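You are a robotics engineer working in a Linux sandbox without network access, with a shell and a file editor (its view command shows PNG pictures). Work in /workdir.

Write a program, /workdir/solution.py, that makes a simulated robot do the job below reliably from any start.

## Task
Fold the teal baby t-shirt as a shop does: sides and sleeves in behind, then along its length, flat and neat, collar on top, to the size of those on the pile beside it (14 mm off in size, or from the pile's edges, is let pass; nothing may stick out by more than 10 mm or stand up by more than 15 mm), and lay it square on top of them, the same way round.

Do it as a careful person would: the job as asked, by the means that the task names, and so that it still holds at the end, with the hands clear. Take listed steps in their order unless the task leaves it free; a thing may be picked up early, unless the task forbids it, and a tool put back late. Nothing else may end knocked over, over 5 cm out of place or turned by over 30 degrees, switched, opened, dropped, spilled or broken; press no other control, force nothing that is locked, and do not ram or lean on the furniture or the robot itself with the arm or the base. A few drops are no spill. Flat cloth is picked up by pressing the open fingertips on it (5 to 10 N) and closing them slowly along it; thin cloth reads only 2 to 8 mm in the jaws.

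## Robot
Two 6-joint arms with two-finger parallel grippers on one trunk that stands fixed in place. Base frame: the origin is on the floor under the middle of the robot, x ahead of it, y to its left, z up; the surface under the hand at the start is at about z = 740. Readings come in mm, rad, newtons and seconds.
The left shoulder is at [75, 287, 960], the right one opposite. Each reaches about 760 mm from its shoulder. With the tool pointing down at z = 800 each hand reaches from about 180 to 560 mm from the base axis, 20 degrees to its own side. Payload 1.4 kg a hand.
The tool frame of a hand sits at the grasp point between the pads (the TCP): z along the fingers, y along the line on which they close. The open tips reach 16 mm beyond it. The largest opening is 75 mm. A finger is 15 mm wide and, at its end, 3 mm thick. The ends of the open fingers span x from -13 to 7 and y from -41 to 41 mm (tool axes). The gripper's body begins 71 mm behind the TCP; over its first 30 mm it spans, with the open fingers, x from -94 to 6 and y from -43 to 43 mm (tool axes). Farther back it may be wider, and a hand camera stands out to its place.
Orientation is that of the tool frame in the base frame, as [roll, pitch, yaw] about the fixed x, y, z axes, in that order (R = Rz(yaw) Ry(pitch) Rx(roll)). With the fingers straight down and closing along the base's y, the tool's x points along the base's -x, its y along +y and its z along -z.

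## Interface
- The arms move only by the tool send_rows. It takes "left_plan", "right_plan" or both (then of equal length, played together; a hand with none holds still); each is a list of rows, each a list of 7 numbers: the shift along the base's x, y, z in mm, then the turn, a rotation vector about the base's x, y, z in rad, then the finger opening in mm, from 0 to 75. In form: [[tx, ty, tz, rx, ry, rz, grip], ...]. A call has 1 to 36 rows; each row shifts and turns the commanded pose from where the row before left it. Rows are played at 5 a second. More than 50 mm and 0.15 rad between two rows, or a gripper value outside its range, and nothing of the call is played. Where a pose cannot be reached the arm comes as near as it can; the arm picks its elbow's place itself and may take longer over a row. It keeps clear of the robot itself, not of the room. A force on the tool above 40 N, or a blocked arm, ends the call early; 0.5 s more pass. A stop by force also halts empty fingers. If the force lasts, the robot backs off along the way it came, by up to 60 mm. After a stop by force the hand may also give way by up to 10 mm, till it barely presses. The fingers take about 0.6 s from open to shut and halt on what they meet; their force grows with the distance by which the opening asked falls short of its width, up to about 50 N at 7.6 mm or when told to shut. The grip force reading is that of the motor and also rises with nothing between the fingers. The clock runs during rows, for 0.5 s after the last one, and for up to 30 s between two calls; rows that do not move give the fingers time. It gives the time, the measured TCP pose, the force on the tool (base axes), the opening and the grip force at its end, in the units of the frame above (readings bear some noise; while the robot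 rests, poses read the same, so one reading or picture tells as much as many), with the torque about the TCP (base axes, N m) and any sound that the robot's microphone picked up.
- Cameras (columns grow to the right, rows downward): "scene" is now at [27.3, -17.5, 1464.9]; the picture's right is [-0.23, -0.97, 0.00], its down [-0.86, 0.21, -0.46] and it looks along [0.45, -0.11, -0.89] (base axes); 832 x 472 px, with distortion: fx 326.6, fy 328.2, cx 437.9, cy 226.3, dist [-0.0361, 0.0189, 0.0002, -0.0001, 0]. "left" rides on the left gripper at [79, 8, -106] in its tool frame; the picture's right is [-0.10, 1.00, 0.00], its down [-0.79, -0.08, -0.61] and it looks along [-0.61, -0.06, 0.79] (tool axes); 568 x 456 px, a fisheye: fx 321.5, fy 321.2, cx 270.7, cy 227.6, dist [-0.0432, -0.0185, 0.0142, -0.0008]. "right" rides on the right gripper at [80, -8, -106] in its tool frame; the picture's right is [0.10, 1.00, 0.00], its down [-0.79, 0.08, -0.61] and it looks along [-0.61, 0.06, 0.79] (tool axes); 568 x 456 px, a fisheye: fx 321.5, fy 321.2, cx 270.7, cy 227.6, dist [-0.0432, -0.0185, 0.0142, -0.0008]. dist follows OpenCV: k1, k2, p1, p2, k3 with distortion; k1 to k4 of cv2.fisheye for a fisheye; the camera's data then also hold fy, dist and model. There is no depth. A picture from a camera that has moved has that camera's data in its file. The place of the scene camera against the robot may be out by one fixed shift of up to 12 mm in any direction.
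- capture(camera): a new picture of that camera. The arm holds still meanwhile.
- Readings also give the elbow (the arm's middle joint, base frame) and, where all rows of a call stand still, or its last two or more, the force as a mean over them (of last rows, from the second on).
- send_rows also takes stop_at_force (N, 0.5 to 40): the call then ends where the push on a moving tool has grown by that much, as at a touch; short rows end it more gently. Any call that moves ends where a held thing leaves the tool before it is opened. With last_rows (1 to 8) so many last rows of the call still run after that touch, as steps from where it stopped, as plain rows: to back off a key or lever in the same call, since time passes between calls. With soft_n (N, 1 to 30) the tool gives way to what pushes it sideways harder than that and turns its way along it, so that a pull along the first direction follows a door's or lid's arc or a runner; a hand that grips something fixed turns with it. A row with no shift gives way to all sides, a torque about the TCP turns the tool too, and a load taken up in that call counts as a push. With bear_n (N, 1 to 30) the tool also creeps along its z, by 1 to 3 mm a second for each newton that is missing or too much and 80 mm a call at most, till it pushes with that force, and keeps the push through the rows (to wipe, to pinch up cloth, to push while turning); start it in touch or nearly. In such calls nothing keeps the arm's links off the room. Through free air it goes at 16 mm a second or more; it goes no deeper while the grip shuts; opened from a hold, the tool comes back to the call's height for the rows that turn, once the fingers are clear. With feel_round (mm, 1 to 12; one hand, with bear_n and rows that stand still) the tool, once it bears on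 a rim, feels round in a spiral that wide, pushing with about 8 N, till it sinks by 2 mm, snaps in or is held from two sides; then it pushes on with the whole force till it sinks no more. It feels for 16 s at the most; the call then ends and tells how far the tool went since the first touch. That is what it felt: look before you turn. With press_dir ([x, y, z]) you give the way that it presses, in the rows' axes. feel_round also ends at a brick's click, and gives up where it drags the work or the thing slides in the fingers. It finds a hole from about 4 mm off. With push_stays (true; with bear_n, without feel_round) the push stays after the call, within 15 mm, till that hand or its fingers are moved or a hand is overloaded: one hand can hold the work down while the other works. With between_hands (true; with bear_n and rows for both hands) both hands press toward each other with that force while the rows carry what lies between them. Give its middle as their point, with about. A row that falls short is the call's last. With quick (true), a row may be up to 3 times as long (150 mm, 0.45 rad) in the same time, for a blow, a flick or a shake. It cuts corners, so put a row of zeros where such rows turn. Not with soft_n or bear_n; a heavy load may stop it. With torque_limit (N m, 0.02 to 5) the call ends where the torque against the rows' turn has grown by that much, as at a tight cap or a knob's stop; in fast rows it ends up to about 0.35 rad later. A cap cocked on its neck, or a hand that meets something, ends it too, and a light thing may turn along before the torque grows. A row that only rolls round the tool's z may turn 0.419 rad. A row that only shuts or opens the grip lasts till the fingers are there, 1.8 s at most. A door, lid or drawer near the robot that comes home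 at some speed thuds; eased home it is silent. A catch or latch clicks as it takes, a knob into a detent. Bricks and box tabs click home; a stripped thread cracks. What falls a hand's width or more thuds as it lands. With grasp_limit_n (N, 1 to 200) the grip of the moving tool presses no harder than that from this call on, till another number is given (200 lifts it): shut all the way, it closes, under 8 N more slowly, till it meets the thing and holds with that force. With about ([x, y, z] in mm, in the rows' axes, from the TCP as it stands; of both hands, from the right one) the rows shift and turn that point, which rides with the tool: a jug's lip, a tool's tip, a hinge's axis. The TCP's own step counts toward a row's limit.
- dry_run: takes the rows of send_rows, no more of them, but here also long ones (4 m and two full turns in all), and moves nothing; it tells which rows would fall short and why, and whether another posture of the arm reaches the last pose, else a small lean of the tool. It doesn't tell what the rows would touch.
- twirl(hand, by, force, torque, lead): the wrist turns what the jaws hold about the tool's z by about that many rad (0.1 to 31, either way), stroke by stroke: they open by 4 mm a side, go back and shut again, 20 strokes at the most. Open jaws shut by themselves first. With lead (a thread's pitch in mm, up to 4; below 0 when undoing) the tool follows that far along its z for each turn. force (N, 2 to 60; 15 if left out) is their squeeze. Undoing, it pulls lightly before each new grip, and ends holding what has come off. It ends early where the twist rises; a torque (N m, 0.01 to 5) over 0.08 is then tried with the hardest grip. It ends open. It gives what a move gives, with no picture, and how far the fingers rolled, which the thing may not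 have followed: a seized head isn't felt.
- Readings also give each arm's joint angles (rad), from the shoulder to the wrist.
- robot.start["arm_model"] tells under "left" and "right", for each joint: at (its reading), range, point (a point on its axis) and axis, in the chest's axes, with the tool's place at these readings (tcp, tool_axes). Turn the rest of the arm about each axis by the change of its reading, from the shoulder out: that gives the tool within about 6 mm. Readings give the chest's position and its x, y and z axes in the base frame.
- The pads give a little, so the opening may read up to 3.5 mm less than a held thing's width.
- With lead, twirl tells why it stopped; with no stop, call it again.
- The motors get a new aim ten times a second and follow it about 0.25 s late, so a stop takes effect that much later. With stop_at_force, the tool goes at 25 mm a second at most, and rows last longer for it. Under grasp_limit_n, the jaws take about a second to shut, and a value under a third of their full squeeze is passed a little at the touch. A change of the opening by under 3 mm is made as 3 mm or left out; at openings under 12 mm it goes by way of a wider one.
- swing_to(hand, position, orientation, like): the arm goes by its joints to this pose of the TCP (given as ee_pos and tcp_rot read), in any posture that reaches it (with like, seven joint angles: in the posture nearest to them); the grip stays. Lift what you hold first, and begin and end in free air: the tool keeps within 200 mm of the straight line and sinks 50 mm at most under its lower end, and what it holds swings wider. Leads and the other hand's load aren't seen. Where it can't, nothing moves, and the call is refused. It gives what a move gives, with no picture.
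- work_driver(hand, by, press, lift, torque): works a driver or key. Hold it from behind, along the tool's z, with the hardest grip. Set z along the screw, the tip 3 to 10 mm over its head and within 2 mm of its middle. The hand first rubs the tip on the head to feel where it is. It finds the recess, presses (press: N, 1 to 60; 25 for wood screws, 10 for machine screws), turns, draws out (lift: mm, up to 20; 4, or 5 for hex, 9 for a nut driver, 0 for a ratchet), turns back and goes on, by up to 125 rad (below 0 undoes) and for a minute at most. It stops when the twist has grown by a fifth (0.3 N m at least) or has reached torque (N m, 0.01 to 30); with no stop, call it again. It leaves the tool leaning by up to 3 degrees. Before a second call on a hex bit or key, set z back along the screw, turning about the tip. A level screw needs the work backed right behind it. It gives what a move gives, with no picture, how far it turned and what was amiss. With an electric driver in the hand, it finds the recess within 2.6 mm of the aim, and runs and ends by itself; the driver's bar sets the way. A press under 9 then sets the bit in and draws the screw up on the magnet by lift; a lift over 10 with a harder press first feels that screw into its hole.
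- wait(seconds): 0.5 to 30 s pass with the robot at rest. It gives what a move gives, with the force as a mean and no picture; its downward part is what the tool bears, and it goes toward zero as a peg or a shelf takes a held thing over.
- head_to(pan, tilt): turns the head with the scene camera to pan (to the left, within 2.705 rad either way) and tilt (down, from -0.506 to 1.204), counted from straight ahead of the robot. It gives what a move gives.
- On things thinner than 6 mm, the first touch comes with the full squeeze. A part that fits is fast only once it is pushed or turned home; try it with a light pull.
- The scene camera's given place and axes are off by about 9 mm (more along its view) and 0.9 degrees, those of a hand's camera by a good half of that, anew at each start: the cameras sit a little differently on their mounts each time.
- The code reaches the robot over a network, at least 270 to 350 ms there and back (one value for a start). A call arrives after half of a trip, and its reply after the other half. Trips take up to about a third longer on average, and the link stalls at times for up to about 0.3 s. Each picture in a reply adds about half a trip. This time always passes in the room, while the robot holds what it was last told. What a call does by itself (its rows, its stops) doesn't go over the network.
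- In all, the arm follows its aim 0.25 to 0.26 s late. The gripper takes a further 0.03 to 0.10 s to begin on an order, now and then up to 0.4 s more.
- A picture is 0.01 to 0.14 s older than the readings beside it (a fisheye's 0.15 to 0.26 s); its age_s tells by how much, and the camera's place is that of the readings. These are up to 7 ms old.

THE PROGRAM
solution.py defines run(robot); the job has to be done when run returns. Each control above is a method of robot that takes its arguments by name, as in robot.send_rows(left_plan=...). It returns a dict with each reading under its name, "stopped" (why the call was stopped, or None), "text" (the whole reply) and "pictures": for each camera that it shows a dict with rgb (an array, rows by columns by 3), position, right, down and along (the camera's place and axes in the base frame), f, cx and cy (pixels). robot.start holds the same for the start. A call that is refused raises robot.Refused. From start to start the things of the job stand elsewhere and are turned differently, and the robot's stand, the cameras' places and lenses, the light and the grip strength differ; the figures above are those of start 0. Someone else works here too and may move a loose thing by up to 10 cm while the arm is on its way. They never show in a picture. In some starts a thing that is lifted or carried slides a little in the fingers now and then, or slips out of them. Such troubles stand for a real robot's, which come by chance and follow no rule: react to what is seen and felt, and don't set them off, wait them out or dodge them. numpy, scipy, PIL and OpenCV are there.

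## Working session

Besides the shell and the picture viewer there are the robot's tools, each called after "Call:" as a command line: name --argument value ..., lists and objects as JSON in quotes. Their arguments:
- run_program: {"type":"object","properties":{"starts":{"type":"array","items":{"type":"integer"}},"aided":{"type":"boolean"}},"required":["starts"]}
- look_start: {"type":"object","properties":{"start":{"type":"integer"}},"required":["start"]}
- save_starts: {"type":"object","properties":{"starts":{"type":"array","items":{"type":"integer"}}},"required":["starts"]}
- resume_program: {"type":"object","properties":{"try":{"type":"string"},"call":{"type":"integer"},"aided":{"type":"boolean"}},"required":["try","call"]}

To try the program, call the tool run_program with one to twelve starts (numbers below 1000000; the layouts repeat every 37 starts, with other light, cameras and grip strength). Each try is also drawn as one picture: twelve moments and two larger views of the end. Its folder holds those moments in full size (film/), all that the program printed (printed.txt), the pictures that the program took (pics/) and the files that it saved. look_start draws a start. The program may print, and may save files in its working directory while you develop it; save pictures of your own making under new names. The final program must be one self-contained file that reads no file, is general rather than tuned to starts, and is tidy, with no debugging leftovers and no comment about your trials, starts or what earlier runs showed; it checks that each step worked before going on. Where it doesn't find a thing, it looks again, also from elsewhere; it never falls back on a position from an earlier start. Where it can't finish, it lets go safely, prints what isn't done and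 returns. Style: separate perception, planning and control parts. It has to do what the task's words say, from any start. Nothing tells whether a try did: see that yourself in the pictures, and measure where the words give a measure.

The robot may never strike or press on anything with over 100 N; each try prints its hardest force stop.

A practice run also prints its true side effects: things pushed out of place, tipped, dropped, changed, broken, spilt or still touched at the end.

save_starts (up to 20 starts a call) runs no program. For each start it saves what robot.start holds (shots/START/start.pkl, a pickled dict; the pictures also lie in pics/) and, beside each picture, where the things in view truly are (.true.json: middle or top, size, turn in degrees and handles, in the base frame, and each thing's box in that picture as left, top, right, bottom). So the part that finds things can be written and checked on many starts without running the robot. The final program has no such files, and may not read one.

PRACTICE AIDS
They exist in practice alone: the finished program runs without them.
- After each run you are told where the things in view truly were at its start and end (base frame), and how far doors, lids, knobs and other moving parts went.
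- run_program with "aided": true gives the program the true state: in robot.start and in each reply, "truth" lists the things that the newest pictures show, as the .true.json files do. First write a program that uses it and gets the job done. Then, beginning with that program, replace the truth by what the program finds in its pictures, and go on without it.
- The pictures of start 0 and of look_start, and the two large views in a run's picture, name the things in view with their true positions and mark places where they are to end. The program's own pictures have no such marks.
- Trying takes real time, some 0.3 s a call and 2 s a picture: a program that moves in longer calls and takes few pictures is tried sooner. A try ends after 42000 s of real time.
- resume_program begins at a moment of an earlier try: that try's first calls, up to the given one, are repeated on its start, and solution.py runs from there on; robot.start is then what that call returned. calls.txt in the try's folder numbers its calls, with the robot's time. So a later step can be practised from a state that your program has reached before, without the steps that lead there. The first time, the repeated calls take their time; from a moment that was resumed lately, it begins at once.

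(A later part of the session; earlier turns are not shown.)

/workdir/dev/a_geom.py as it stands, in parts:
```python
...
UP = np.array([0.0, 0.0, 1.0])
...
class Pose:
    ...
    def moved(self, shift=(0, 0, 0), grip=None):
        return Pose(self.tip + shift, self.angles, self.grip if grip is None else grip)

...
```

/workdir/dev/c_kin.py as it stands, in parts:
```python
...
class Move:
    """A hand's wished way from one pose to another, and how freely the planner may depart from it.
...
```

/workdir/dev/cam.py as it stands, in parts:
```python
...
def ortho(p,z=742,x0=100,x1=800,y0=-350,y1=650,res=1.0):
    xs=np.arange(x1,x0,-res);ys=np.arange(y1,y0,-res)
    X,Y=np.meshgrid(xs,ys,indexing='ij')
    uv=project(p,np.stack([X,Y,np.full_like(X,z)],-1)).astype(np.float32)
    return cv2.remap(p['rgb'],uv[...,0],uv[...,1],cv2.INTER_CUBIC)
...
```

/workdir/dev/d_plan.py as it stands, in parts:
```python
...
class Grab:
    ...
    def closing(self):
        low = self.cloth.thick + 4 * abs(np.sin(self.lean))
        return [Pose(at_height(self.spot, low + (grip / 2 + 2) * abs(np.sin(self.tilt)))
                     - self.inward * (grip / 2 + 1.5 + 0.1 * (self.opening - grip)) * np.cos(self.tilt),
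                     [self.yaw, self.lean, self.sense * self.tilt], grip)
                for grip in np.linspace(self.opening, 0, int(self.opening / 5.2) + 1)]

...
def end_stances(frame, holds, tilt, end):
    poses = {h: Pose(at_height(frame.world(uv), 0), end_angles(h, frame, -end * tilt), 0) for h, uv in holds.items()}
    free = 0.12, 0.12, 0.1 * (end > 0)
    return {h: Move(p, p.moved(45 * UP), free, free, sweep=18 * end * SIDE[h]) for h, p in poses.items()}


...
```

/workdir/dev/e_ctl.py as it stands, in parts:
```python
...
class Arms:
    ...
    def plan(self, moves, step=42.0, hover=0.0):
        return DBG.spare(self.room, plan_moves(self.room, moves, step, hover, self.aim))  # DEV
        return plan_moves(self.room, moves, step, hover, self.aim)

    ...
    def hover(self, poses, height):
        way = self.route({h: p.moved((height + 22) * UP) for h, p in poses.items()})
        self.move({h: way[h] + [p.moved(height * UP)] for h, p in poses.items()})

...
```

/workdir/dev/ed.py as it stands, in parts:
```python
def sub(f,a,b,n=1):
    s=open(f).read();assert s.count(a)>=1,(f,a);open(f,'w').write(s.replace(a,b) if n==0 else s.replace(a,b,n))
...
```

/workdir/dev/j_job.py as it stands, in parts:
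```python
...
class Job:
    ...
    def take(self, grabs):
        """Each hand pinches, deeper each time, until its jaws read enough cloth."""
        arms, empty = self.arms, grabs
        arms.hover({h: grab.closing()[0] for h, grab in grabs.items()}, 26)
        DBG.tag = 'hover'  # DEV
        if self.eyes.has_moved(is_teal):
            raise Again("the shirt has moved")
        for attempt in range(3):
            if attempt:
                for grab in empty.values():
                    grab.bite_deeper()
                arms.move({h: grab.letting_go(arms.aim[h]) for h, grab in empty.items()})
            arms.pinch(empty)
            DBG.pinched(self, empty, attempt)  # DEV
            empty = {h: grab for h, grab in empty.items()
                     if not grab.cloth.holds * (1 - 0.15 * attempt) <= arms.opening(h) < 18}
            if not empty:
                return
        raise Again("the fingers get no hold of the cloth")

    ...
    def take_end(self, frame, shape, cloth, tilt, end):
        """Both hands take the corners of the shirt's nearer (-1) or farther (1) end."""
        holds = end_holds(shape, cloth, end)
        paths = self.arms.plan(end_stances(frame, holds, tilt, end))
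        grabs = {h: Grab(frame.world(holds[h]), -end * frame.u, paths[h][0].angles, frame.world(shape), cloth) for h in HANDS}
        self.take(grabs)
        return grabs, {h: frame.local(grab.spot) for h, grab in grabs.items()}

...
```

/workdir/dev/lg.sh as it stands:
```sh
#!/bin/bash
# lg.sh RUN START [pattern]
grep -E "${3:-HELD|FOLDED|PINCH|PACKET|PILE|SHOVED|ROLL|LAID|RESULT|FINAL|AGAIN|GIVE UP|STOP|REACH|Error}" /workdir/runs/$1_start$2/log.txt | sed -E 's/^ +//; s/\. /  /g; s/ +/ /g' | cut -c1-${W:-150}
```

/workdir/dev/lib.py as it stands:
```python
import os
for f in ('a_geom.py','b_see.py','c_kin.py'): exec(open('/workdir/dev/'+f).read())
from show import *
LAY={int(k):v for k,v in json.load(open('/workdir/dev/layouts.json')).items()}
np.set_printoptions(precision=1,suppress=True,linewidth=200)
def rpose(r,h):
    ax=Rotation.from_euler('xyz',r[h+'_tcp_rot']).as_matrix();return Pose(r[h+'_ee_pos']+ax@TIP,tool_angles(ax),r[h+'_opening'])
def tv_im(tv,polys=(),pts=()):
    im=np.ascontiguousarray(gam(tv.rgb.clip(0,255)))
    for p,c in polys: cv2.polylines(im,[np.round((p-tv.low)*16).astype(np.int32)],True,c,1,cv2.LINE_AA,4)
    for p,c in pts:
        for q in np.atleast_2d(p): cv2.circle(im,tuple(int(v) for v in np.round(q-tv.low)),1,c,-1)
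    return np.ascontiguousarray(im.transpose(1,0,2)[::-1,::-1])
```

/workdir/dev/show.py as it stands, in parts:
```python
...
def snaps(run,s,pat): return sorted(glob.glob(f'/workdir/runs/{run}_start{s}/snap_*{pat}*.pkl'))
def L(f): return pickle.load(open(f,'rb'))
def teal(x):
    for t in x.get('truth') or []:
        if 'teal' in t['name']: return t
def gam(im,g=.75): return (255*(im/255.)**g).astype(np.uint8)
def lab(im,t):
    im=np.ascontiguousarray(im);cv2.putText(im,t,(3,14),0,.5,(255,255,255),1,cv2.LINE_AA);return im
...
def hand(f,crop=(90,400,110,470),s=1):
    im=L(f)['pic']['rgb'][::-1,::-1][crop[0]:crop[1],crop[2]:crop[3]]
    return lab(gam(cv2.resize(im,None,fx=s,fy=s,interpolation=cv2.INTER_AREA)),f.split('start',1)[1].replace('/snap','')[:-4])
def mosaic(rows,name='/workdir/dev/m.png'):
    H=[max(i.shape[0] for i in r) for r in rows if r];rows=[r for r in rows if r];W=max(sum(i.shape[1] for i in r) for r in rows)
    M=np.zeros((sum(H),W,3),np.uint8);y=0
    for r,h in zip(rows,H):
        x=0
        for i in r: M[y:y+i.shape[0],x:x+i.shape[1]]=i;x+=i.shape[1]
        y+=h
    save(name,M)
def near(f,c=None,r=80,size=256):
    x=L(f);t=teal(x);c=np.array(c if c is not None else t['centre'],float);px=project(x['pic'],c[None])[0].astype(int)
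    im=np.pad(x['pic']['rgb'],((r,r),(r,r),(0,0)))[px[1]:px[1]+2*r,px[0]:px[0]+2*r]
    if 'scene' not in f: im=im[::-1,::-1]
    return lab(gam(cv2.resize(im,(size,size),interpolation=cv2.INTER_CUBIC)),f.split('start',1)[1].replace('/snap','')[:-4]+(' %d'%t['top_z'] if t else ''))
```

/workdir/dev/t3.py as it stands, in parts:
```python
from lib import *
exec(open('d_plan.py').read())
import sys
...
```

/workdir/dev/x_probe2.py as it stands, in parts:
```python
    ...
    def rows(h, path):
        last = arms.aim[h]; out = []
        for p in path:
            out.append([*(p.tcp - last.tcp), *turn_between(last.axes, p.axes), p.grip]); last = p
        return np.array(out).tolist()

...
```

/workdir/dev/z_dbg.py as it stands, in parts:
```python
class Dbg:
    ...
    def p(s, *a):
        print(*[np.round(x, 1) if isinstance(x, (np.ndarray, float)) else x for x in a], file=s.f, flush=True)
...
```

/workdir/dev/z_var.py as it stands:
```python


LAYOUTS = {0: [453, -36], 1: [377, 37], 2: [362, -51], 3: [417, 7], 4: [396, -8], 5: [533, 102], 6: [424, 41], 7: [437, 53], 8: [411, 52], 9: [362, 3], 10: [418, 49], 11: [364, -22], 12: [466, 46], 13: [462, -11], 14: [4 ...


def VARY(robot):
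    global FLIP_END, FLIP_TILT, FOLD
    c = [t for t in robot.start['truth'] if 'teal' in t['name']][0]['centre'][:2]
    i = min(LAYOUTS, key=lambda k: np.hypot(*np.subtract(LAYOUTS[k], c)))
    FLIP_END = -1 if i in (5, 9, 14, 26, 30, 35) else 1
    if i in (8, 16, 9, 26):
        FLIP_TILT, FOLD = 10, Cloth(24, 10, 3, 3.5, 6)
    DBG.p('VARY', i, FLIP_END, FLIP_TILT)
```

```bash
cd /workdir/dev; export OMP_NUM_THREADS=1; python3 - <<'E'
from ed import *
sub('j_job.py','paths = self.arms.plan(end_stances(frame, holds, tilt, end))','paths = self.arms.plan(end_stances(frame, holds, tilt, end), hover=45 + 0.45 * tilt)')
sub('d_plan.py','''    return {h: Move(p, p.moved(45 * UP), free, free, sweep''','''    return {h: Move(p, p, free, free, sweep''')
sub('j_job.py','arms.hover({h: grab.closing()[0] for h, grab in grabs.items()}, 26)','arms.hover({h: grab.closing()[0] for h, grab in grabs.items()}, 26)')
sub('e_ctl.py','p.moved((height + 22) * UP)','p.moved((height + 16) * UP)')
E
./mk.sh a_geom.py b_see.py c_kin.py d_plan.py e_ctl.py z_dbg.py z_var.py j_job.py; (python3 fake.py 0 11 9 > /tmp/a.txt & python3 fake.py 24 33 35 > /tmp/b.txt; wait); cat /tmp/a.txt /tmp/b.txt | grep -v "^The shirt"; for s in 0 11 24 33 9 35; do echo "$s: $(grep -E "SPARE|Error|AGAIN" /tmp/fk/$s/log.txt | tr -d '\n' | sed 's/array//g; s/  */ /g') $(grep PINCH /tmp/fk/$s/log.txt | sed -n '5,8p' | cut -d' ' -f5-10 | tr '\n' ' ')"; done; grep touch /tmp/fk/0/log.txt | grep -v "^ " | head -12 | tr '\n' ' '
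```

```text
built
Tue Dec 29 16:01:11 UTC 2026
0 t 254 cpu 24 worst (-22, 'lReach', 9, 9) box [-89. -82.] [88. 81.]
11 t 266 cpu 30 worst (-3, 'rReach', 36, 8) box [-90. -80.] [87. 83.]
9 t 262 cpu 34 worst (2, 'HH', 78, 7) box [-88. -81.] [89. 83.]
24 t 261 cpu 35 worst (-55, 'rReach', 38, 1) box [-90. -85.] [89. 81.]
33 t 254 cpu 27 worst (-7, 'rReach', 38, 9) box [-91. -82.] [87. 82.]
35 t 266 cpu 23 worst (-4, 'lReach', 26, 8) box [-89. -80.] [87. 82.]
0:  yaw -91 lean 30 tilt 4 yaw 89 lean 30 tilt 4 yaw -88 lean 31 tilt 33 yaw 87 lean 33 tilt 33 
11:  yaw -93 lean 30 tilt 4 yaw 85 lean 30 tilt 4 yaw -84 lean 33 tilt 22 yaw 86 lean 32 tilt 26 
24:  SPARE -2 HH 14/16 locate yaw -94 lean 30 tilt 4 yaw 86 lean 30 tilt 4 yaw -88 lean 31 tilt 33 yaw 87 lean 34 tilt 32 
33:  yaw -89 lean 30 tilt 4 yaw 91 lean 30 tilt 4 yaw -87 lean 32 tilt 33 yaw 88 lean 31 tilt 33 
9:  SPARE -26 rFurn 12/13 cal yaw -85 lean 30 tilt 4 yaw 95 lean 30 tilt 4 yaw -85 lean 30 tilt 10 yaw 95 lean 30 tilt 10 
35:  yaw -92 lean 30 tilt 4 yaw 88 lean 30 tilt 4 yaw -92 lean 23 tilt 35 yaw 90 lean 24 tilt 35 
touch left True -0.3 touch right True -0.3 touch right True -2.3 touch left True -0.3 touch left True -1.8 touch right True -1.0 touch left True -0.8 touch right True 1.2 touch left True 2.6 touch right True 1.2 
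```

Call:
run_program --starts '[0,5,8,9,11,14,16,24,26,30,33,35]' --aided true

```text
start 0: the program ran to its end; ended at 304 s after 142 calls; force stops 0; side effects: none; picture: runs/030_start0/film.png
truly, at the start (base frame, mm): teal baby t-shirt middle [453.0, -36.0, 742.0], its own corners (two of the hem, then the upper outer ends) [[268.0, -168.0, 742.0], [273.0, 101.0, 745.0], [544.0, 171.0, 743.0], [537.0, -247.0, 743.0]], the middle of its top edge [613.0, -39.0, 742.0], 100% lying open; larder left door middle [398.0, -525.0, 998.0], turned to 0.0 degrees (shut 0.0, open 98.0); folded yellow baby t-shirt middle [490.0, 307.0, 770.0], turned -97.0 degrees; folded white baby t-shirt middle [487.0, 304.0, 750.0], turned -100.0 degrees
truly, at the end (base frame, mm): teal baby t-shirt middle [485.0, 302.0, 790.0], its own corners (two of the hem, then the upper outer ends) [[562.0, 352.0, 785.0], [534.0, 211.0, 780.0], [524.0, 315.0, 789.0], [515.0, 279.0, 785.0]], the middle of its top edge [578.0, 293.0, 782.0], 33% lying open; folded yellow baby t-shirt middle [490.0, 307.0, 770.0], turned -97.0 degrees; folded white baby t-shirt middle [487.0, 304.0, 750.0], turned -100.0 degrees; larder left door middle [398.0, -525.0, 998.0], turned to 0.0 degrees (shut 0.0, open 98.0)
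truly, parts that move: larder left door turns from 0 (shut) to 98 (open) degrees: 0 at the start, 0 to 0 on the way, 0 at the end
Not done: patting the shirt flat and square (it lies on the pile, but is 28 mm off the pile's size or edges).

start 5: the program ran to its end; ended at 319 s after 148 calls; force stops 1, the hardest at 48 N; side effects: none; picture: runs/030_start5/film.png
truly, at the start (base frame, mm): teal baby t-shirt middle [533.0, 102.0, 742.0], its own corners (two of the hem, then the upper outer ends) [[343.0, -22.0, 742.0], [359.0, 246.0, 745.0], [632.0, 305.0, 743.0], [608.0, -112.0, 743.0]], the middle of its top edge [693.0, 92.0, 742.0], 100% lying open; larder left door middle [448.0, -375.0, 998.0], turned to 0.0 degrees (shut 0.0, open 98.0); folded yellow baby t-shirt middle [511.0, 472.0, 770.0], turned -78.0 degrees; folded white baby t-shirt middle [508.0, 480.0, 750.0], turned -80.0 degrees
truly, at the end (base frame, mm): teal baby t-shirt middle [515.0, 478.0, 785.0], its own corners (two of the hem, then the upper outer ends) [[548.0, 595.0, 789.0], [607.0, 405.0, 756.0], [553.0, 488.0, 790.0], [563.0, 471.0, 785.0]], the middle of its top edge [594.0, 532.0, 778.0], 34% lying open; larder left door middle [448.0, -375.0, 998.0], turned to 0.0 degrees (shut 0.0, open 98.0); folded yellow baby t-shirt middle [503.0, 509.0, 770.0], turned -77.0 degrees; folded white baby t-shirt middle [506.0, 486.0, 750.0], turned -80.0 degrees
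truly, parts that move: larder left door turns from 0 (shut) to 98 (open) degrees: 0 at the start, 0 to 0 on the way, 0 at the end
Not done: patting the shirt flat and square (it lies on the pile, but is 63 mm off the pile's size or edges).

start 8: the program ran to its end; ended at 314 s after 143 calls; force stops 0; side effects: none; picture: runs/030_start8/film.png
truly, at the start (base frame, mm): teal baby t-shirt middle [411.0, 52.0, 742.0], its own corners (two of the hem, then the upper outer ends) [[229.0, -84.0, 742.0], [228.0, 185.0, 745.0], [497.0, 261.0, 743.0], [499.0, -157.0, 743.0]], the middle of its top edge [571.0, 53.0, 742.0], 100% lying open; folded yellow baby t-shirt middle [362.0, 410.0, 770.0], turned -87.0 degrees; folded white baby t-shirt middle [359.0, 414.0, 750.0], turned -90.0 degrees; larder left door middle [348.0, -425.0, 998.0], turned to 0.0 degrees (shut 0.0, open 98.0)
truly, at the end (base frame, mm): teal baby t-shirt middle [353.0, 382.0, 790.0], its own corners (two of the hem, then the upper outer ends) [[381.0, 273.0, 757.0], [373.0, 323.0, 776.0], [398.0, 368.0, 793.0], [393.0, 365.0, 785.0]], the middle of its top edge [425.0, 371.0, 782.0], 25% lying open; folded yellow baby t-shirt middle [362.0, 433.0, 770.0], turned -88.0 degrees; larder left door middle [348.0, -425.0, 998.0], turned to 0.0 degrees (shut 0.0, open 98.0); folded white baby t-shirt middle [359.0, 414.0, 750.0], turned -90.0 degrees
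truly, parts that move: larder left door turns from 0 (shut) to 98 (open) degrees: 0 at the start, 0 to 0 on the way, 0 at the end
Not done: patting the shirt flat and square (it lies on the pile, but is 68 mm off the pile's size or edges).

start 9: the program ran to its end; ended at 326 s after 142 calls; force stops 0; side effects: none; picture: runs/030_start9/film.png
truly, at the start (base frame, mm): teal baby t-shirt middle [362.0, 3.0, 742.0], its own corners (two of the hem, then the upper outer ends) [[191.0, -146.0, 742.0], [169.0, 122.0, 745.0], [432.0, 219.0, 743.0], [466.0, -198.0, 743.0]], the middle of its top edge [522.0, 17.0, 742.0], 100% lying open; folded yellow baby t-shirt middle [413.0, 352.0, 770.0], turned -62.0 degrees; folded white baby t-shirt middle [407.0, 356.0, 750.0], turned -64.0 degrees; larder left door middle [298.0, -475.0, 998.0], turned to -0.0 degrees (shut 0.0, open 98.0)
truly, at the end (base frame, mm): teal baby t-shirt middle [408.0, 338.0, 789.0], its own corners (two of the hem, then the upper outer ends) [[445.0, 436.0, 787.0], [497.0, 277.0, 754.0], [436.0, 371.0, 788.0], [437.0, 335.0, 785.0]], the middle of its top edge [488.0, 391.0, 782.0], 34% lying open; folded yellow baby t-shirt middle [413.0, 352.0, 770.0], turned -62.0 degrees; larder left door middle [298.0, -475.0, 998.0], turned to -0.0 degrees (shut 0.0, open 98.0); folded white baby t-shirt middle [407.0, 356.0, 750.0], turned -64.0 degrees
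truly, parts that move: larder left door turns from 0 (shut) to 98 (open) degrees: -0 at the start, -0 to -0 on the way, -0 at the end
Not done: patting the shirt flat and square (it lies on the pile, but is 33 mm off the pile's size or edges).

start 11: the program ran to its end; ended at 341 s after 154 calls; force stops 0; side effects: none; picture: runs/030_start11/film.png
truly, at the start (base frame, mm): teal baby t-shirt middle [364.0, -22.0, 742.0], its own corners (two of the hem, then the upper outer ends) [[175.0, -148.0, 742.0], [188.0, 121.0, 745.0], [461.0, 182.0, 743.0], [441.0, -235.0, 743.0]], the middle of its top edge [524.0, -30.0, 742.0], 100% lying open; folded yellow baby t-shirt middle [304.0, 364.0, 770.0], turned -104.0 degrees; folded white baby t-shirt middle [301.0, 360.0, 750.0], turned -107.0 degrees; larder left door middle [298.0, -475.0, 998.0], turned to 0.0 degrees (shut 0.0, open 98.0)
truly, at the end (base frame, mm): teal baby t-shirt middle [298.0, 353.0, 792.0], its own corners (two of the hem, then the upper outer ends) [[378.0, 398.0, 788.0], [329.0, 304.0, 795.0], [337.0, 377.0, 790.0], [321.0, 329.0, 786.0]], the middle of its top edge [381.0, 336.0, 782.0], 28% lying open; folded yellow baby t-shirt middle [305.0, 373.0, 770.0], turned -107.0 degrees; folded white baby t-shirt middle [301.0, 361.0, 750.0], turned -107.0 degrees; larder left door middle [298.0, -475.0, 998.0], turned to 0.0 degrees (shut 0.0, open 98.0)
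truly, parts that move: larder left door turns from 0 (shut) to 98 (open) degrees: 0 at the start, 0 to 0 on the way, 0 at the end
Not done: patting the shirt flat and square (it lies on the pile, but is 27 mm off the pile's size or edges).

start 14: the program ran to its end; ended at 339 s after 159 calls; force stops 2, the hardest at 56 N; side effects: none; picture: runs/030_start14/film.png
truly, at the start (base frame, mm): teal baby t-shirt middle [460.0, -58.0, 742.0], its own corners (two of the hem, then the upper outer ends) [[295.0, -214.0, 742.0], [263.0, 54.0, 745.0], [521.0, 160.0, 743.0], [572.0, -255.0, 743.0]], the middle of its top edge [619.0, -38.0, 742.0], 100% lying open; folded yellow baby t-shirt middle [468.0, 322.0, 770.0], turned -79.0 degrees; folded white baby t-shirt middle [465.0, 330.0, 750.0], turned -81.0 degrees; larder left door middle [398.0, -525.0, 998.0], turned to 0.0 degrees (shut 0.0, open 98.0)
truly, at the end (base frame, mm): teal baby t-shirt middle [460.0, 316.0, 786.0], its own corners (two of the hem, then the upper outer ends) [[508.0, 407.0, 786.0], [519.0, 217.0, 743.0], [490.0, 254.0, 775.0], [494.0, 306.0, 785.0]], the middle of its top edge [559.0, 345.0, 782.0], 35% lying open; folded yellow baby t-shirt middle [470.0, 343.0, 770.0], turned -78.0 degrees; folded white baby t-shirt middle [465.0, 331.0, 750.0], turned -81.0 degrees; larder left door middle [398.0, -525.0, 998.0], turned to 0.0 degrees (shut 0.0, open 98.0)
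truly, parts that move: larder left door turns from 0 (shut) to 98 (open) degrees: 0 at the start, 0 to 0 on the way, 0 at the end
Not done: patting the shirt flat and square (it lies on the pile, but is 53 mm off the pile's size or edges).

start 16: the program ran to its end; ended at 354 s after 162 calls; force stops 0; side effects: none; picture: runs/030_start16/film.png
truly, at the start (base frame, mm): teal baby t-shirt middle [465.0, 84.0, 742.0], its own corners (two of the hem, then the upper outer ends) [[291.0, -61.0, 742.0], [275.0, 208.0, 745.0], [540.0, 298.0, 743.0], [565.0, -120.0, 743.0]], the middle of its top edge [625.0, 94.0, 742.0], 100% lying open; larder left door middle [398.0, -375.0, 998.0], turned to 0.0 degrees (shut 0.0, open 98.0); folded yellow baby t-shirt middle [492.0, 455.0, 770.0], turned -109.0 degrees; folded white baby t-shirt middle [489.0, 453.0, 750.0], turned -112.0 degrees
truly, at the end (base frame, mm): teal baby t-shirt middle [501.0, 451.0, 785.0], its own corners (two of the hem, then the upper outer ends) [[586.0, 517.0, 782.0], [530.0, 353.0, 750.0], [541.0, 384.0, 781.0], [550.0, 446.0, 786.0]], the middle of its top edge [598.0, 462.0, 776.0], 34% lying open; larder left door middle [398.0, -375.0, 998.0], turned to 0.0 degrees (shut 0.0, open 98.0); folded yellow baby t-shirt middle [504.0, 482.0, 770.0], turned -107.0 degrees; folded white baby t-shirt middle [491.0, 457.0, 750.0], turned -111.0 degrees
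truly, parts that move: larder left door turns from 0 (shut) to 98 (open) degrees: 0 at the start, 0 to 0 on the way, 0 at the end
Not done: patting the shirt flat and square (it lies on the pile, but is 72 mm off the pile's size or edges).

start 24: the program ran to its end; ended at 244 s after 104 calls; force stops 0; side effects: none; picture: runs/030_start24/film.png
truly, at the start (base frame, mm): teal baby t-shirt middle [488.0, 102.0, 742.0], its own corners (two of the hem, then the upper outer ends) [[295.0, -18.0, 742.0], [317.0, 250.0, 745.0], [592.0, 303.0, 743.0], [559.0, -114.0, 743.0]], the middle of its top edge [648.0, 89.0, 742.0], 100% lying open; larder left door middle [448.0, -375.0, 998.0], turned to 0.0 degrees (shut 0.0, open 98.0); folded yellow baby t-shirt middle [457.0, 469.0, 770.0], turned -84.0 degrees; folded white baby t-shirt middle [455.0, 475.0, 750.0], turned -86.0 degrees
truly, at the end (base frame, mm): teal baby t-shirt middle [372.0, 71.0, 752.0], its own corners (two of the hem, then the upper outer ends) [[438.0, 132.0, 745.0], [430.0, -35.0, 750.0], [414.0, 86.0, 754.0], [410.0, 53.0, 745.0]], the middle of its top edge [465.0, 82.0, 742.0], 33% lying open; folded yellow baby t-shirt middle [457.0, 469.0, 770.0], turned -84.0 degrees; larder left door middle [448.0, -375.0, 998.0], turned to 0.0 degrees (shut 0.0, open 98.0); folded white baby t-shirt middle [455.0, 475.0, 750.0], turned -86.0 degrees
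truly, parts that move: larder left door turns from 0 (shut) to 98 (open) degrees: 0 at the start, 0 to 0 on the way, 0 at the end
Not done: turning the shirt face up, laying the shirt on the pile, patting the shirt flat and square (the shirt has not come out at the size of the pile).

start 26: the program ran to its end; ended at 321 s after 144 calls; force stops 0; side effects: none; picture: runs/030_start26/film.png
truly, at the start (base frame, mm): teal baby t-shirt middle [444.0, 42.0, 742.0], its own corners (two of the hem, then the upper outer ends) [[267.0, -99.0, 742.0], [257.0, 170.0, 745.0], [524.0, 254.0, 743.0], [539.0, -164.0, 743.0]], the middle of its top edge [604.0, 48.0, 742.0], 100% lying open; folded yellow baby t-shirt middle [371.0, 417.0, 770.0], turned -76.0 degrees; folded white baby t-shirt middle [368.0, 425.0, 750.0], turned -79.0 degrees; larder left door middle [348.0, -425.0, 998.0], turned to 0.0 degrees (shut 0.0, open 98.0)
truly, at the end (base frame, mm): teal baby t-shirt middle [368.0, 413.0, 790.0], its own corners (two of the hem, then the upper outer ends) [[424.0, 500.0, 785.0], [447.0, 363.0, 789.0], [408.0, 441.0, 790.0], [403.0, 384.0, 785.0]], the middle of its top edge [455.0, 445.0, 781.0], 31% lying open; folded yellow baby t-shirt middle [371.0, 417.0, 770.0], turned -76.0 degrees; larder left door middle [348.0, -425.0, 998.0], turned to 0.0 degrees (shut 0.0, open 98.0); folded white baby t-shirt middle [368.0, 425.0, 750.0], turned -79.0 degrees
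truly, parts that move: larder left door turns from 0 (shut) to 98 (open) degrees: 0 at the start, 0 to 0 on the way, 0 at the end
Not done: patting the shirt flat and square (it lies on the pile, but is 19 mm off the pile's size or edges).

start 30: the program ran to its end; ended at 354 s after 151 calls; force stops 0; side effects: baby pile was pushed out of place; picture: runs/030_start30/film.png
truly, at the start (base frame, mm): teal baby t-shirt middle [522.0, 39.0, 742.0], its own corners (two of the hem, then the upper outer ends) [[330.0, -82.0, 742.0], [350.0, 186.0, 745.0], [624.0, 241.0, 743.0], [594.0, -176.0, 743.0]], the middle of its top edge [682.0, 27.0, 742.0], 100% lying open; folded yellow baby t-shirt middle [549.0, 410.0, 770.0], turned -95.0 degrees; larder left door middle [448.0, -425.0, 998.0], turned to 0.0 degrees (shut 0.0, open 98.0); folded white baby t-shirt middle [546.0, 409.0, 750.0], turned -98.0 degrees
truly, at the end (base frame, mm): teal baby t-shirt middle [572.0, 412.0, 780.0], its own corners (two of the hem, then the upper outer ends) [[565.0, 309.0, 745.0], [532.0, 294.0, 748.0], [583.0, 375.0, 763.0], [598.0, 430.0, 781.0]], the middle of its top edge [630.0, 471.0, 782.0], 30% lying open; larder left door middle [448.0, -425.0, 998.0], turned to 0.0 degrees (shut 0.0, open 98.0); folded yellow baby t-shirt middle [542.0, 489.0, 770.0], turned -71.0 degrees; folded white baby t-shirt middle [547.0, 429.0, 750.0], turned -93.0 degrees
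truly, parts that move: larder left door turns from 0 (shut) to 98 (open) degrees: 0 at the start, 0 to 0 on the way, 0 at the end
Not done: patting the shirt flat and square (it lies on the pile, but is 123 mm off the pile's size or edges).

start 33: the program ran to its end; ended at 329 s after 141 calls; force stops 0; side effects: none; picture: runs/030_start33/film.png
truly, at the start (base frame, mm): teal baby t-shirt middle [457.0, -99.0, 742.0], its own corners (two of the hem, then the upper outer ends) [[277.0, -237.0, 742.0], [273.0, 33.0, 745.0], [541.0, 111.0, 743.0], [547.0, -307.0, 743.0]], the middle of its top edge [617.0, -97.0, 742.0], 100% lying open; folded yellow baby t-shirt middle [376.0, 248.0, 770.0], turned -84.0 degrees; folded white baby t-shirt middle [375.0, 254.0, 750.0], turned -86.0 degrees; larder left door middle [398.0, -575.0, 998.0], turned to 0.0 degrees (shut 0.0, open 98.0)
truly, at the end (base frame, mm): teal baby t-shirt middle [371.0, 232.0, 791.0], its own corners (two of the hem, then the upper outer ends) [[446.0, 291.0, 788.0], [442.0, 158.0, 762.0], [414.0, 252.0, 790.0], [398.0, 219.0, 785.0]], the middle of its top edge [455.0, 252.0, 785.0], 29% lying open; folded yellow baby t-shirt middle [376.0, 248.0, 770.0], turned -84.0 degrees; folded white baby t-shirt middle [374.0, 254.0, 750.0], turned -86.0 degrees; larder left door middle [398.0, -575.0, 998.0], turned to 0.0 degrees (shut 0.0, open 98.0)
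truly, parts that move: larder left door turns from 0 (shut) to 98 (open) degrees: 0 at the start, 0 to 0 on the way, 0 at the end
Not done: patting the shirt flat and square (it lies on the pile, but is 22 mm off the pile's size or edges).

start 35: the program ran to its end; ended at 339 s after 147 calls; force stops 0; side effects: none; picture: runs/030_start35/film.png
truly, at the start (base frame, mm): teal baby t-shirt middle [361.0, -45.0, 742.0], its own corners (two of the hem, then the upper outer ends) [[175.0, -175.0, 742.0], [182.0, 94.0, 745.0], [454.0, 161.0, 743.0], [442.0, -257.0, 743.0]], the middle of its top edge [521.0, -50.0, 742.0], 100% lying open; folded yellow baby t-shirt middle [311.0, 286.0, 770.0], turned -114.0 degrees; folded white baby t-shirt middle [308.0, 286.0, 750.0], turned -116.0 degrees; larder left door middle [298.0, -525.0, 998.0], turned to 0.0 degrees (shut 0.0, open 98.0)
truly, at the end (base frame, mm): teal baby t-shirt middle [310.0, 275.0, 793.0], its own corners (two of the hem, then the upper outer ends) [[388.0, 309.0, 789.0], [352.0, 223.0, 789.0], [345.0, 294.0, 795.0], [349.0, 268.0, 785.0]], the middle of its top edge [378.0, 239.0, 783.0], 27% lying open; folded yellow baby t-shirt middle [311.0, 286.0, 770.0], turned -114.0 degrees; folded white baby t-shirt middle [308.0, 287.0, 750.0], turned -116.0 degrees; larder left door middle [298.0, -525.0, 998.0], turned to 0.0 degrees (shut 0.0, open 98.0)
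truly, parts that move: larder left door turns from 0 (shut) to 98 (open) degrees: 0 at the start, 0 to 0 on the way, 0 at the end
Not done: patting the shirt flat and square (it lies on the pile, but is 17 mm off the pile's size or edges).
```

```bash
cd /workdir/dev; cat > st.py <<'E'
"""st.py RUN SIZE starts: stages of the packet, a row a start"""
from lib import *
import sys
run=sys.argv[1];size=int(sys.argv[2]);rows=[]
def crop(f,w=135):
    x=L(f);t=teal(x)
    if not t: return np.zeros((size,size,3),np.uint8)
    c=t['centre'];im=gam(ortho(x['pic'],c[2],c[0]-w,c[0]+w,c[1]-w,c[1]+w,2*w/size))
    return lab(cv2.resize(im,(size,size)),'%s %s %d'%(f.split('start')[1].split('/')[0],f.split('_')[-2],t['top_z']))
for s in map(int,sys.argv[3:]):
    P=snaps(run,s,'packet');hold=snaps(run,s,'flipheld');laid=snaps(run,s,'laid');sc=snaps(run,s,'scooped')
    fs=P[:1]
    if hold: fs+=[[p for p in P if p<hold[0]][-1],[p for p in P if p>hold[0]][0]]
    if sc: fs+=[[p for p in P if p<sc[-1]][-1],sc[-1]]
    if laid: fs+=[laid[0],laid[-2],laid[-1]]
    rows.append([crop(f) for f in fs])
mosaic(rows)
E
python3 st.py 030 174 0 8 11 16 24 33
```

```text
(no output)
```

View /workdir/dev/m.png

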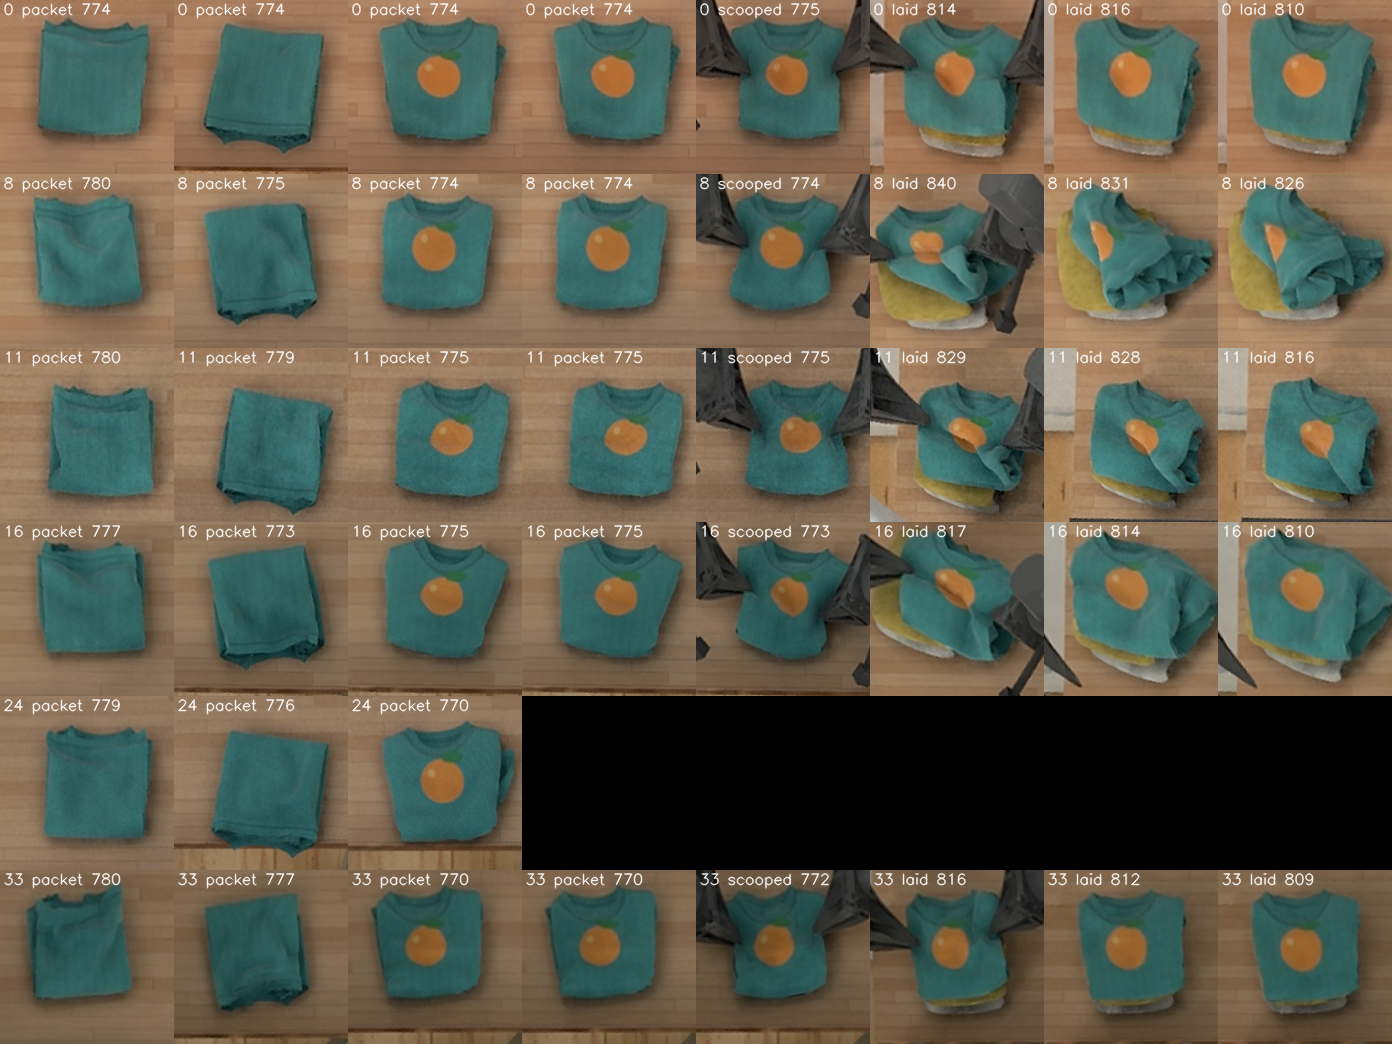

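```bash
cd /workdir/dev; python3 st.py 030 174 5 9 14 26 30 35; for s in 0 8 11 16 24 33 5 9 14 26 30 35; do echo "$s: $(W=200 ./lg.sh 030 $s "HELD|FOLDED|PINCH|touch (l|r)|AGAIN|CARRY|STOP|SHORT" | sed -E 's/ yaw.* z .*//; s/PINCH (.)[a-z]+ /\1/; s/wish \[[^]]*\] excess//; s/touch (.)[a-z]+ True /t/; s/HELD [a-z]+ +(\[[^]]*\]).*/H\1/; s/FOLDED [a-z]+ /F/; s/ max.*//; s/.*STOP.*limit at ([0-9]+).*/STOP\1/' | tr '\n' ' ')"; done
```

```text
0: t-3.0 t0.9 l0 2.0 r0 2.0 CARRY STOPPED 10 14 H[1.9 0.4] F[78.7 82.5] t-4.6 t5.2 r0 2.2 l0 2.0 H[nan 3.] F[77.1 77.7] t-4.1 t3.8 l0 4.4 r0 5.1 t0.8 t-1.3 l0 8.6 r0 8.4 SHORT 0 t0.1 t0.9 l0 6.8 r0 4.2 
8: t-3.2 t0.1 l0 2.5 r0 2.9 H[0.8 4.4] F[75.6 79.2] t-1.3 t3.8 r0 2.7 l0 3.2 H[ 2.8 -5.2] F[78 76.3] t-1.9 t-1.9 l0 3.0 r0 2.7 t-2.6 t-1.5 l0 6.7 r0 4.8 SHORT 0 t3.3 t2.9 l0 4.9 r0 4.2 
11: t-6.1 t2.8 l0 2.1 r0 1.9 H[-4.2 4.6] F[75.4 79.1] t-2.7 t4.5 r0 1.7 l0 1.9 H[2 0.4] F[81 81.4] t-0.6 t-0.7 l0 3.0 r0 2.3 t-3.3 t1.3 l0 8.4 r0 7.0 SHORT 0 t1.4 t-0.3 l0 6.5 r0 3.6 t0.4 r1 3.4 t-0.0 r2 5.3 
16: t-4.4 t2.9 l0 2.0 r0 2.2 H[1.4 0.9] F[79.1 80.6] t-6.2 t3.6 r0 2.0 l0 2.2 H[-1.8 -6.8] F[76 81.6] t-2.5 t-0.3 l0 4.3 r0 2.0 t-0.4 r1 2.0 t-1.6 t-1.0 l0 7.1 r0 6.3 SHORT 60 t3.4 t1.8 l0 3.5 r0 3.4 t0.7 t0.4 l1 5.9 r1 3.5 t0.2 r2 4.8 
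24: t-2.2 t7.3 l0 2.6 r0 3.2 H[-1.6 1.1] F[77.9 80 ] t-8.4 t2.1 r0 1.9 l0 1.6 H[10.2 -0.1] F[77.5 79.7] t-4.2 t5.9 l0 3.5 r0 3.8 t4.3 t-4.8 l0 7.4 r0 7.0 
33: t-2.5 t0.4 l0 1.8 r0 2.1 H[ 2.9 -0.1] F[79 80.1] t-3.7 t3.5 r0 2.1 l0 1.8 H[ 6 -9.3] F[77.3 72.9] t-7.5 t1.0 l0 4.9 r0 1.8 t0.2 r1 3.8 t3.7 t0.9 l0 8.4 r0 6.6 SHORT 0 t-2.8 t-0.2 l0 6.6 r0 6.3 
5: t-4.7 t5.7 l0 2.3 r0 2.7 H[ 6 nan] F[77.1 78.5] t-9.5 t1.7 r0 2.7 l0 2.3 H[6.2 nan] F[80.4 77.2] t-2.2 t-0.0 l0 2.3 r0 2.7 t3.6 t2.4 l0 4.6 r0 4.2 SHORT 108 t-1.3 t0.1 t247.1 w4849 n18 bear |l tip [400 128 746] err [0 5.5 4.6] r[-0 -0 -0] F [ 2 1 -1] op 8.4 |r tip [355 -6 752] err [ -6.9 -10.5 10.3] r[0 0 0] F [ 3 2 -4] op 27.4 STOP stopped in row 11 (right hand): t l0 4.2 r0 4.9 
9: t-4.3 t-1.1 l0 1.9 r0 1.9 H[0.1 1.3] F[75.1 80.1] t-2.4 t5.3 r0 1.9 l0 1.1 H[6 3.1] F[80.9 80.4] t-1.6 t-0.2 l0 5.3 r0 2.3 t-3.4 t-2.8 l0 7.2 r0 7.2 SHORT 0 t2.1 t3.5 l0 6.1 r0 4.2 
14: t-6.2 t-0.3 l0 2.7 r0 2.7 H[1 1.2] F[75.1 80.1] t-2.8 t4.9 r0 2.7 l0 2.9 H[ 6.3 -6.9] F[83.5 74.5] t-3.5 t2.8 l0 2.7 r0 3.4 t1.1 t2.0 t182.3 w3604 n15 bear |l tip [372 -24 757] err [-15.4 0.4 13.5] r[ 0 -1 1] F [-2 -1 2] op 46.5 |r tip [ 379 -160 756] err [-18.1 -3.6 12.8] r[-0 0 -1] F [-8 -4 15] op 47.1 STOP stopped in row 3 (right t184.7 w3717 n16 bear |l tip [385 -28 752] err [-2.4 -3.9 9.3] r[-1 -1 0] F [ 1 -2 -2] op 6.7 |r tip [ 384 -158 751] err [-13.5 -0.9 8.2] r[0 0 0] F [ 2 1 -4] op 26.4 STOP stopped in row 8 (right hand l0 6.7 r0 26.4 t0.0 r1 6.5 SHORT 0 t-1.2 t-0.8 l0 2.7 r0 3.4 t0.1 t-0.5 l1 3.2 r1 3.2 t0.2 t0.2 l2 3.4 r2 3.4 
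26: t-5.5 t1.5 l0 1.9 r0 3.0 H[1.7 2.1] F[77.2 81.7] t-4.4 t5.4 r0 1.9 l0 2.6 H[ 4 nan] F[75.2 71.1] t-3.4 t1.0 l0 3.3 r0 4.4 t-2.5 t-2.7 l0 6.7 r0 6.7 SHORT 12 t2.8 t3.2 l0 6.3 r0 5.5 
30: t-1.2 t2.9 l0 2.4 r0 2.2 H[1.4 2.9] F[78.9 81.9] t-3.7 t4.2 r0 2.2 l0 0.0 t-0.1 l1 3.1 H[2.3 nan] F[75.7 78.9] t-5.0 t-2.0 l0 4.0 r0 4.0 t2.1 t2.8 l0 6.4 r0 6.8 SHORT 96 t0.4 t-2.3 l0 4.4 r0 5.1 
35: t-4.9 t3.4 l0 1.9 r0 2.9 H[ 3.5 -13.8] F[79.1 75 ] t-5.5 t4.1 r0 3.0 l0 1.9 H[-0.2 -7 ] F[79 77.7] t-0.8 t4.5 l0 2.5 r0 2.9 t-0.1 t0.4 l0 6.8 r0 6.7 SHORT 0 t-0.1 t-2.2 l0 6.5 r0 3.8 t-0.3 r1 5.9 
```

View /workdir/dev/m.png

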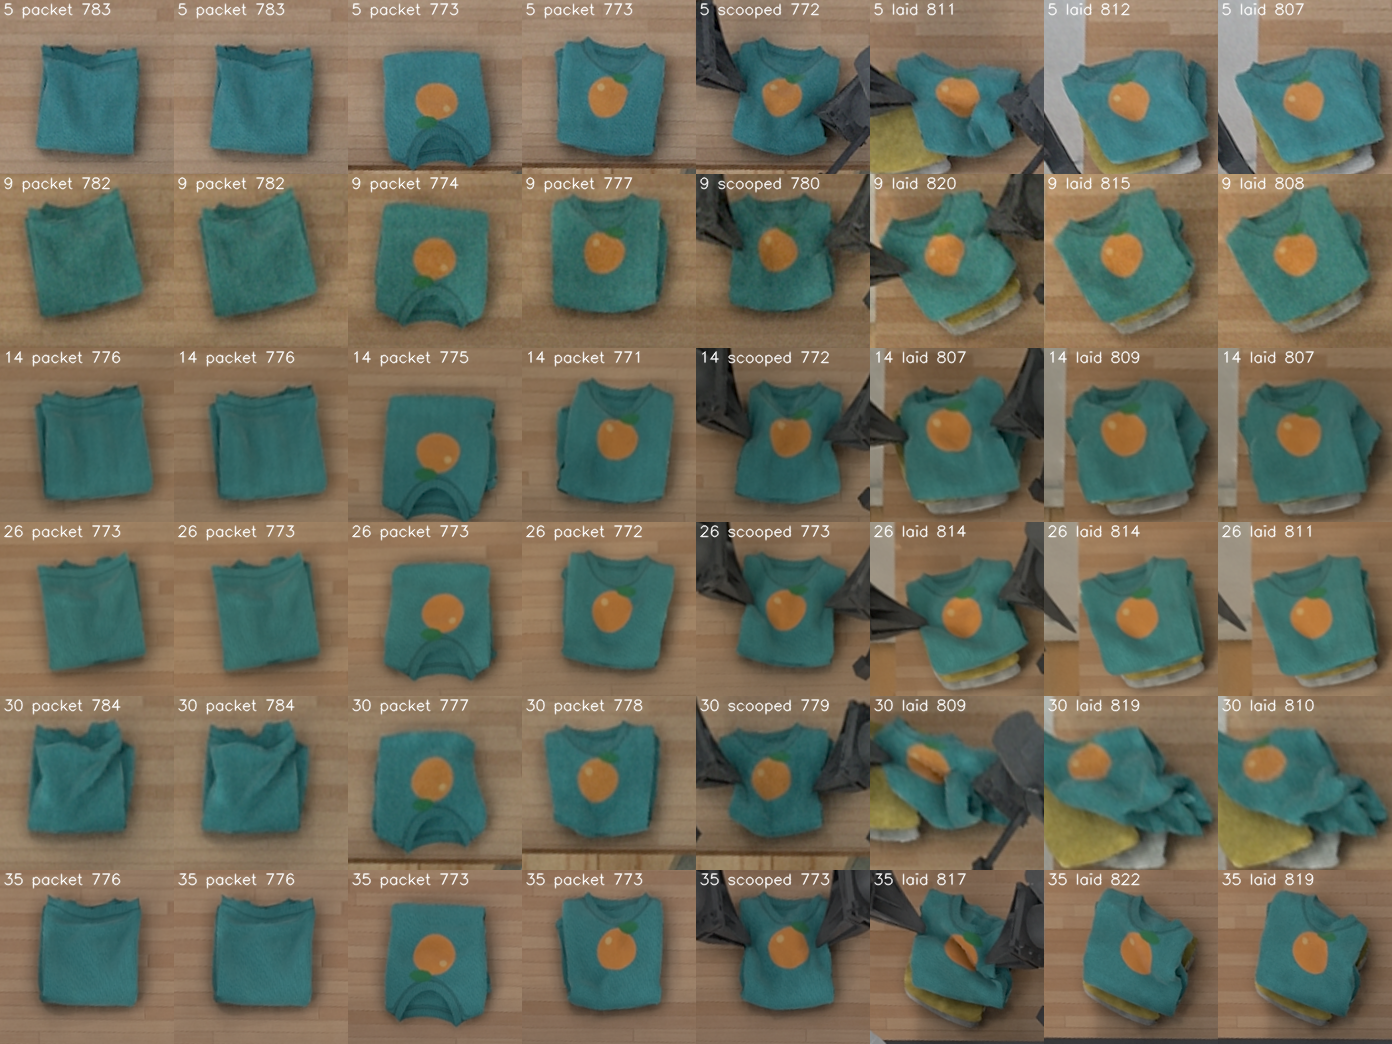

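```bash
cd /workdir/dev; ls ../runs/020_start0/ 2>/dev/null | grep snap | tail -22 | tr '\n' ' '; ls -d ../runs/020_start* | sed 's/.*start//' | tr '\n' ' '; cat > t.py <<'E'
from lib import *
import glob
S=[int(d.split('start')[1]) for d in sorted(glob.glob('/workdir/runs/020_start*'))]
ims=[]
for s in S:
    fs=[f for f in snaps('020',s,'') if 'scene' in f and teal(L(f))]
    hi=[f for f in fs if teal(L(f))['top_z']>860 and teal(L(f))['centre'][1]>100]
    ims+=[near(f,r=60,size=174) for f in hi[:1]+fs[-1:]]
mosaic([ims[i:i+8] for i in range(0,len(ims),8)]+[[near(snaps('030',s,'hanging_scene')[0],r=70,size=174) for s in (0,8,24,33,14,26)]+[cv2.resize(hand(snaps('030',s,'hanging_left')[0],crop=(0,456,56,512)),(174,174)) for s in (0,24)]])
E
python3 t.py
```

```text
snap_17_hover_left.pkl snap_18_hover_right.pkl snap_19_drawn_scene.pkl snap_20_hemheld_scene.pkl snap_21_packet_scene.pkl snap_22_pile_scene.pkl snap_23_packet_scene.pkl snap_24_shoved_scene.pkl snap_25_shoved_scene.pkl snap_26_pile_scene.pkl snap_27_packet_scene.pkl snap_28_hover_left.pkl snap_29_shut_left.pkl snap_30_laid_scene.pkl snap_31_laid_scene.pkl snap_32_packet_scene.pkl snap_33_pat_scene.pkl snap_34_pat_scene.pkl snap_35_pat_scene.pkl snap_36_pat_scene.pkl snap_37_packet_scene.pkl snap_38_side_right.pkl 0 1 11 12 16 23 25 31 35 5 8 9 
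```

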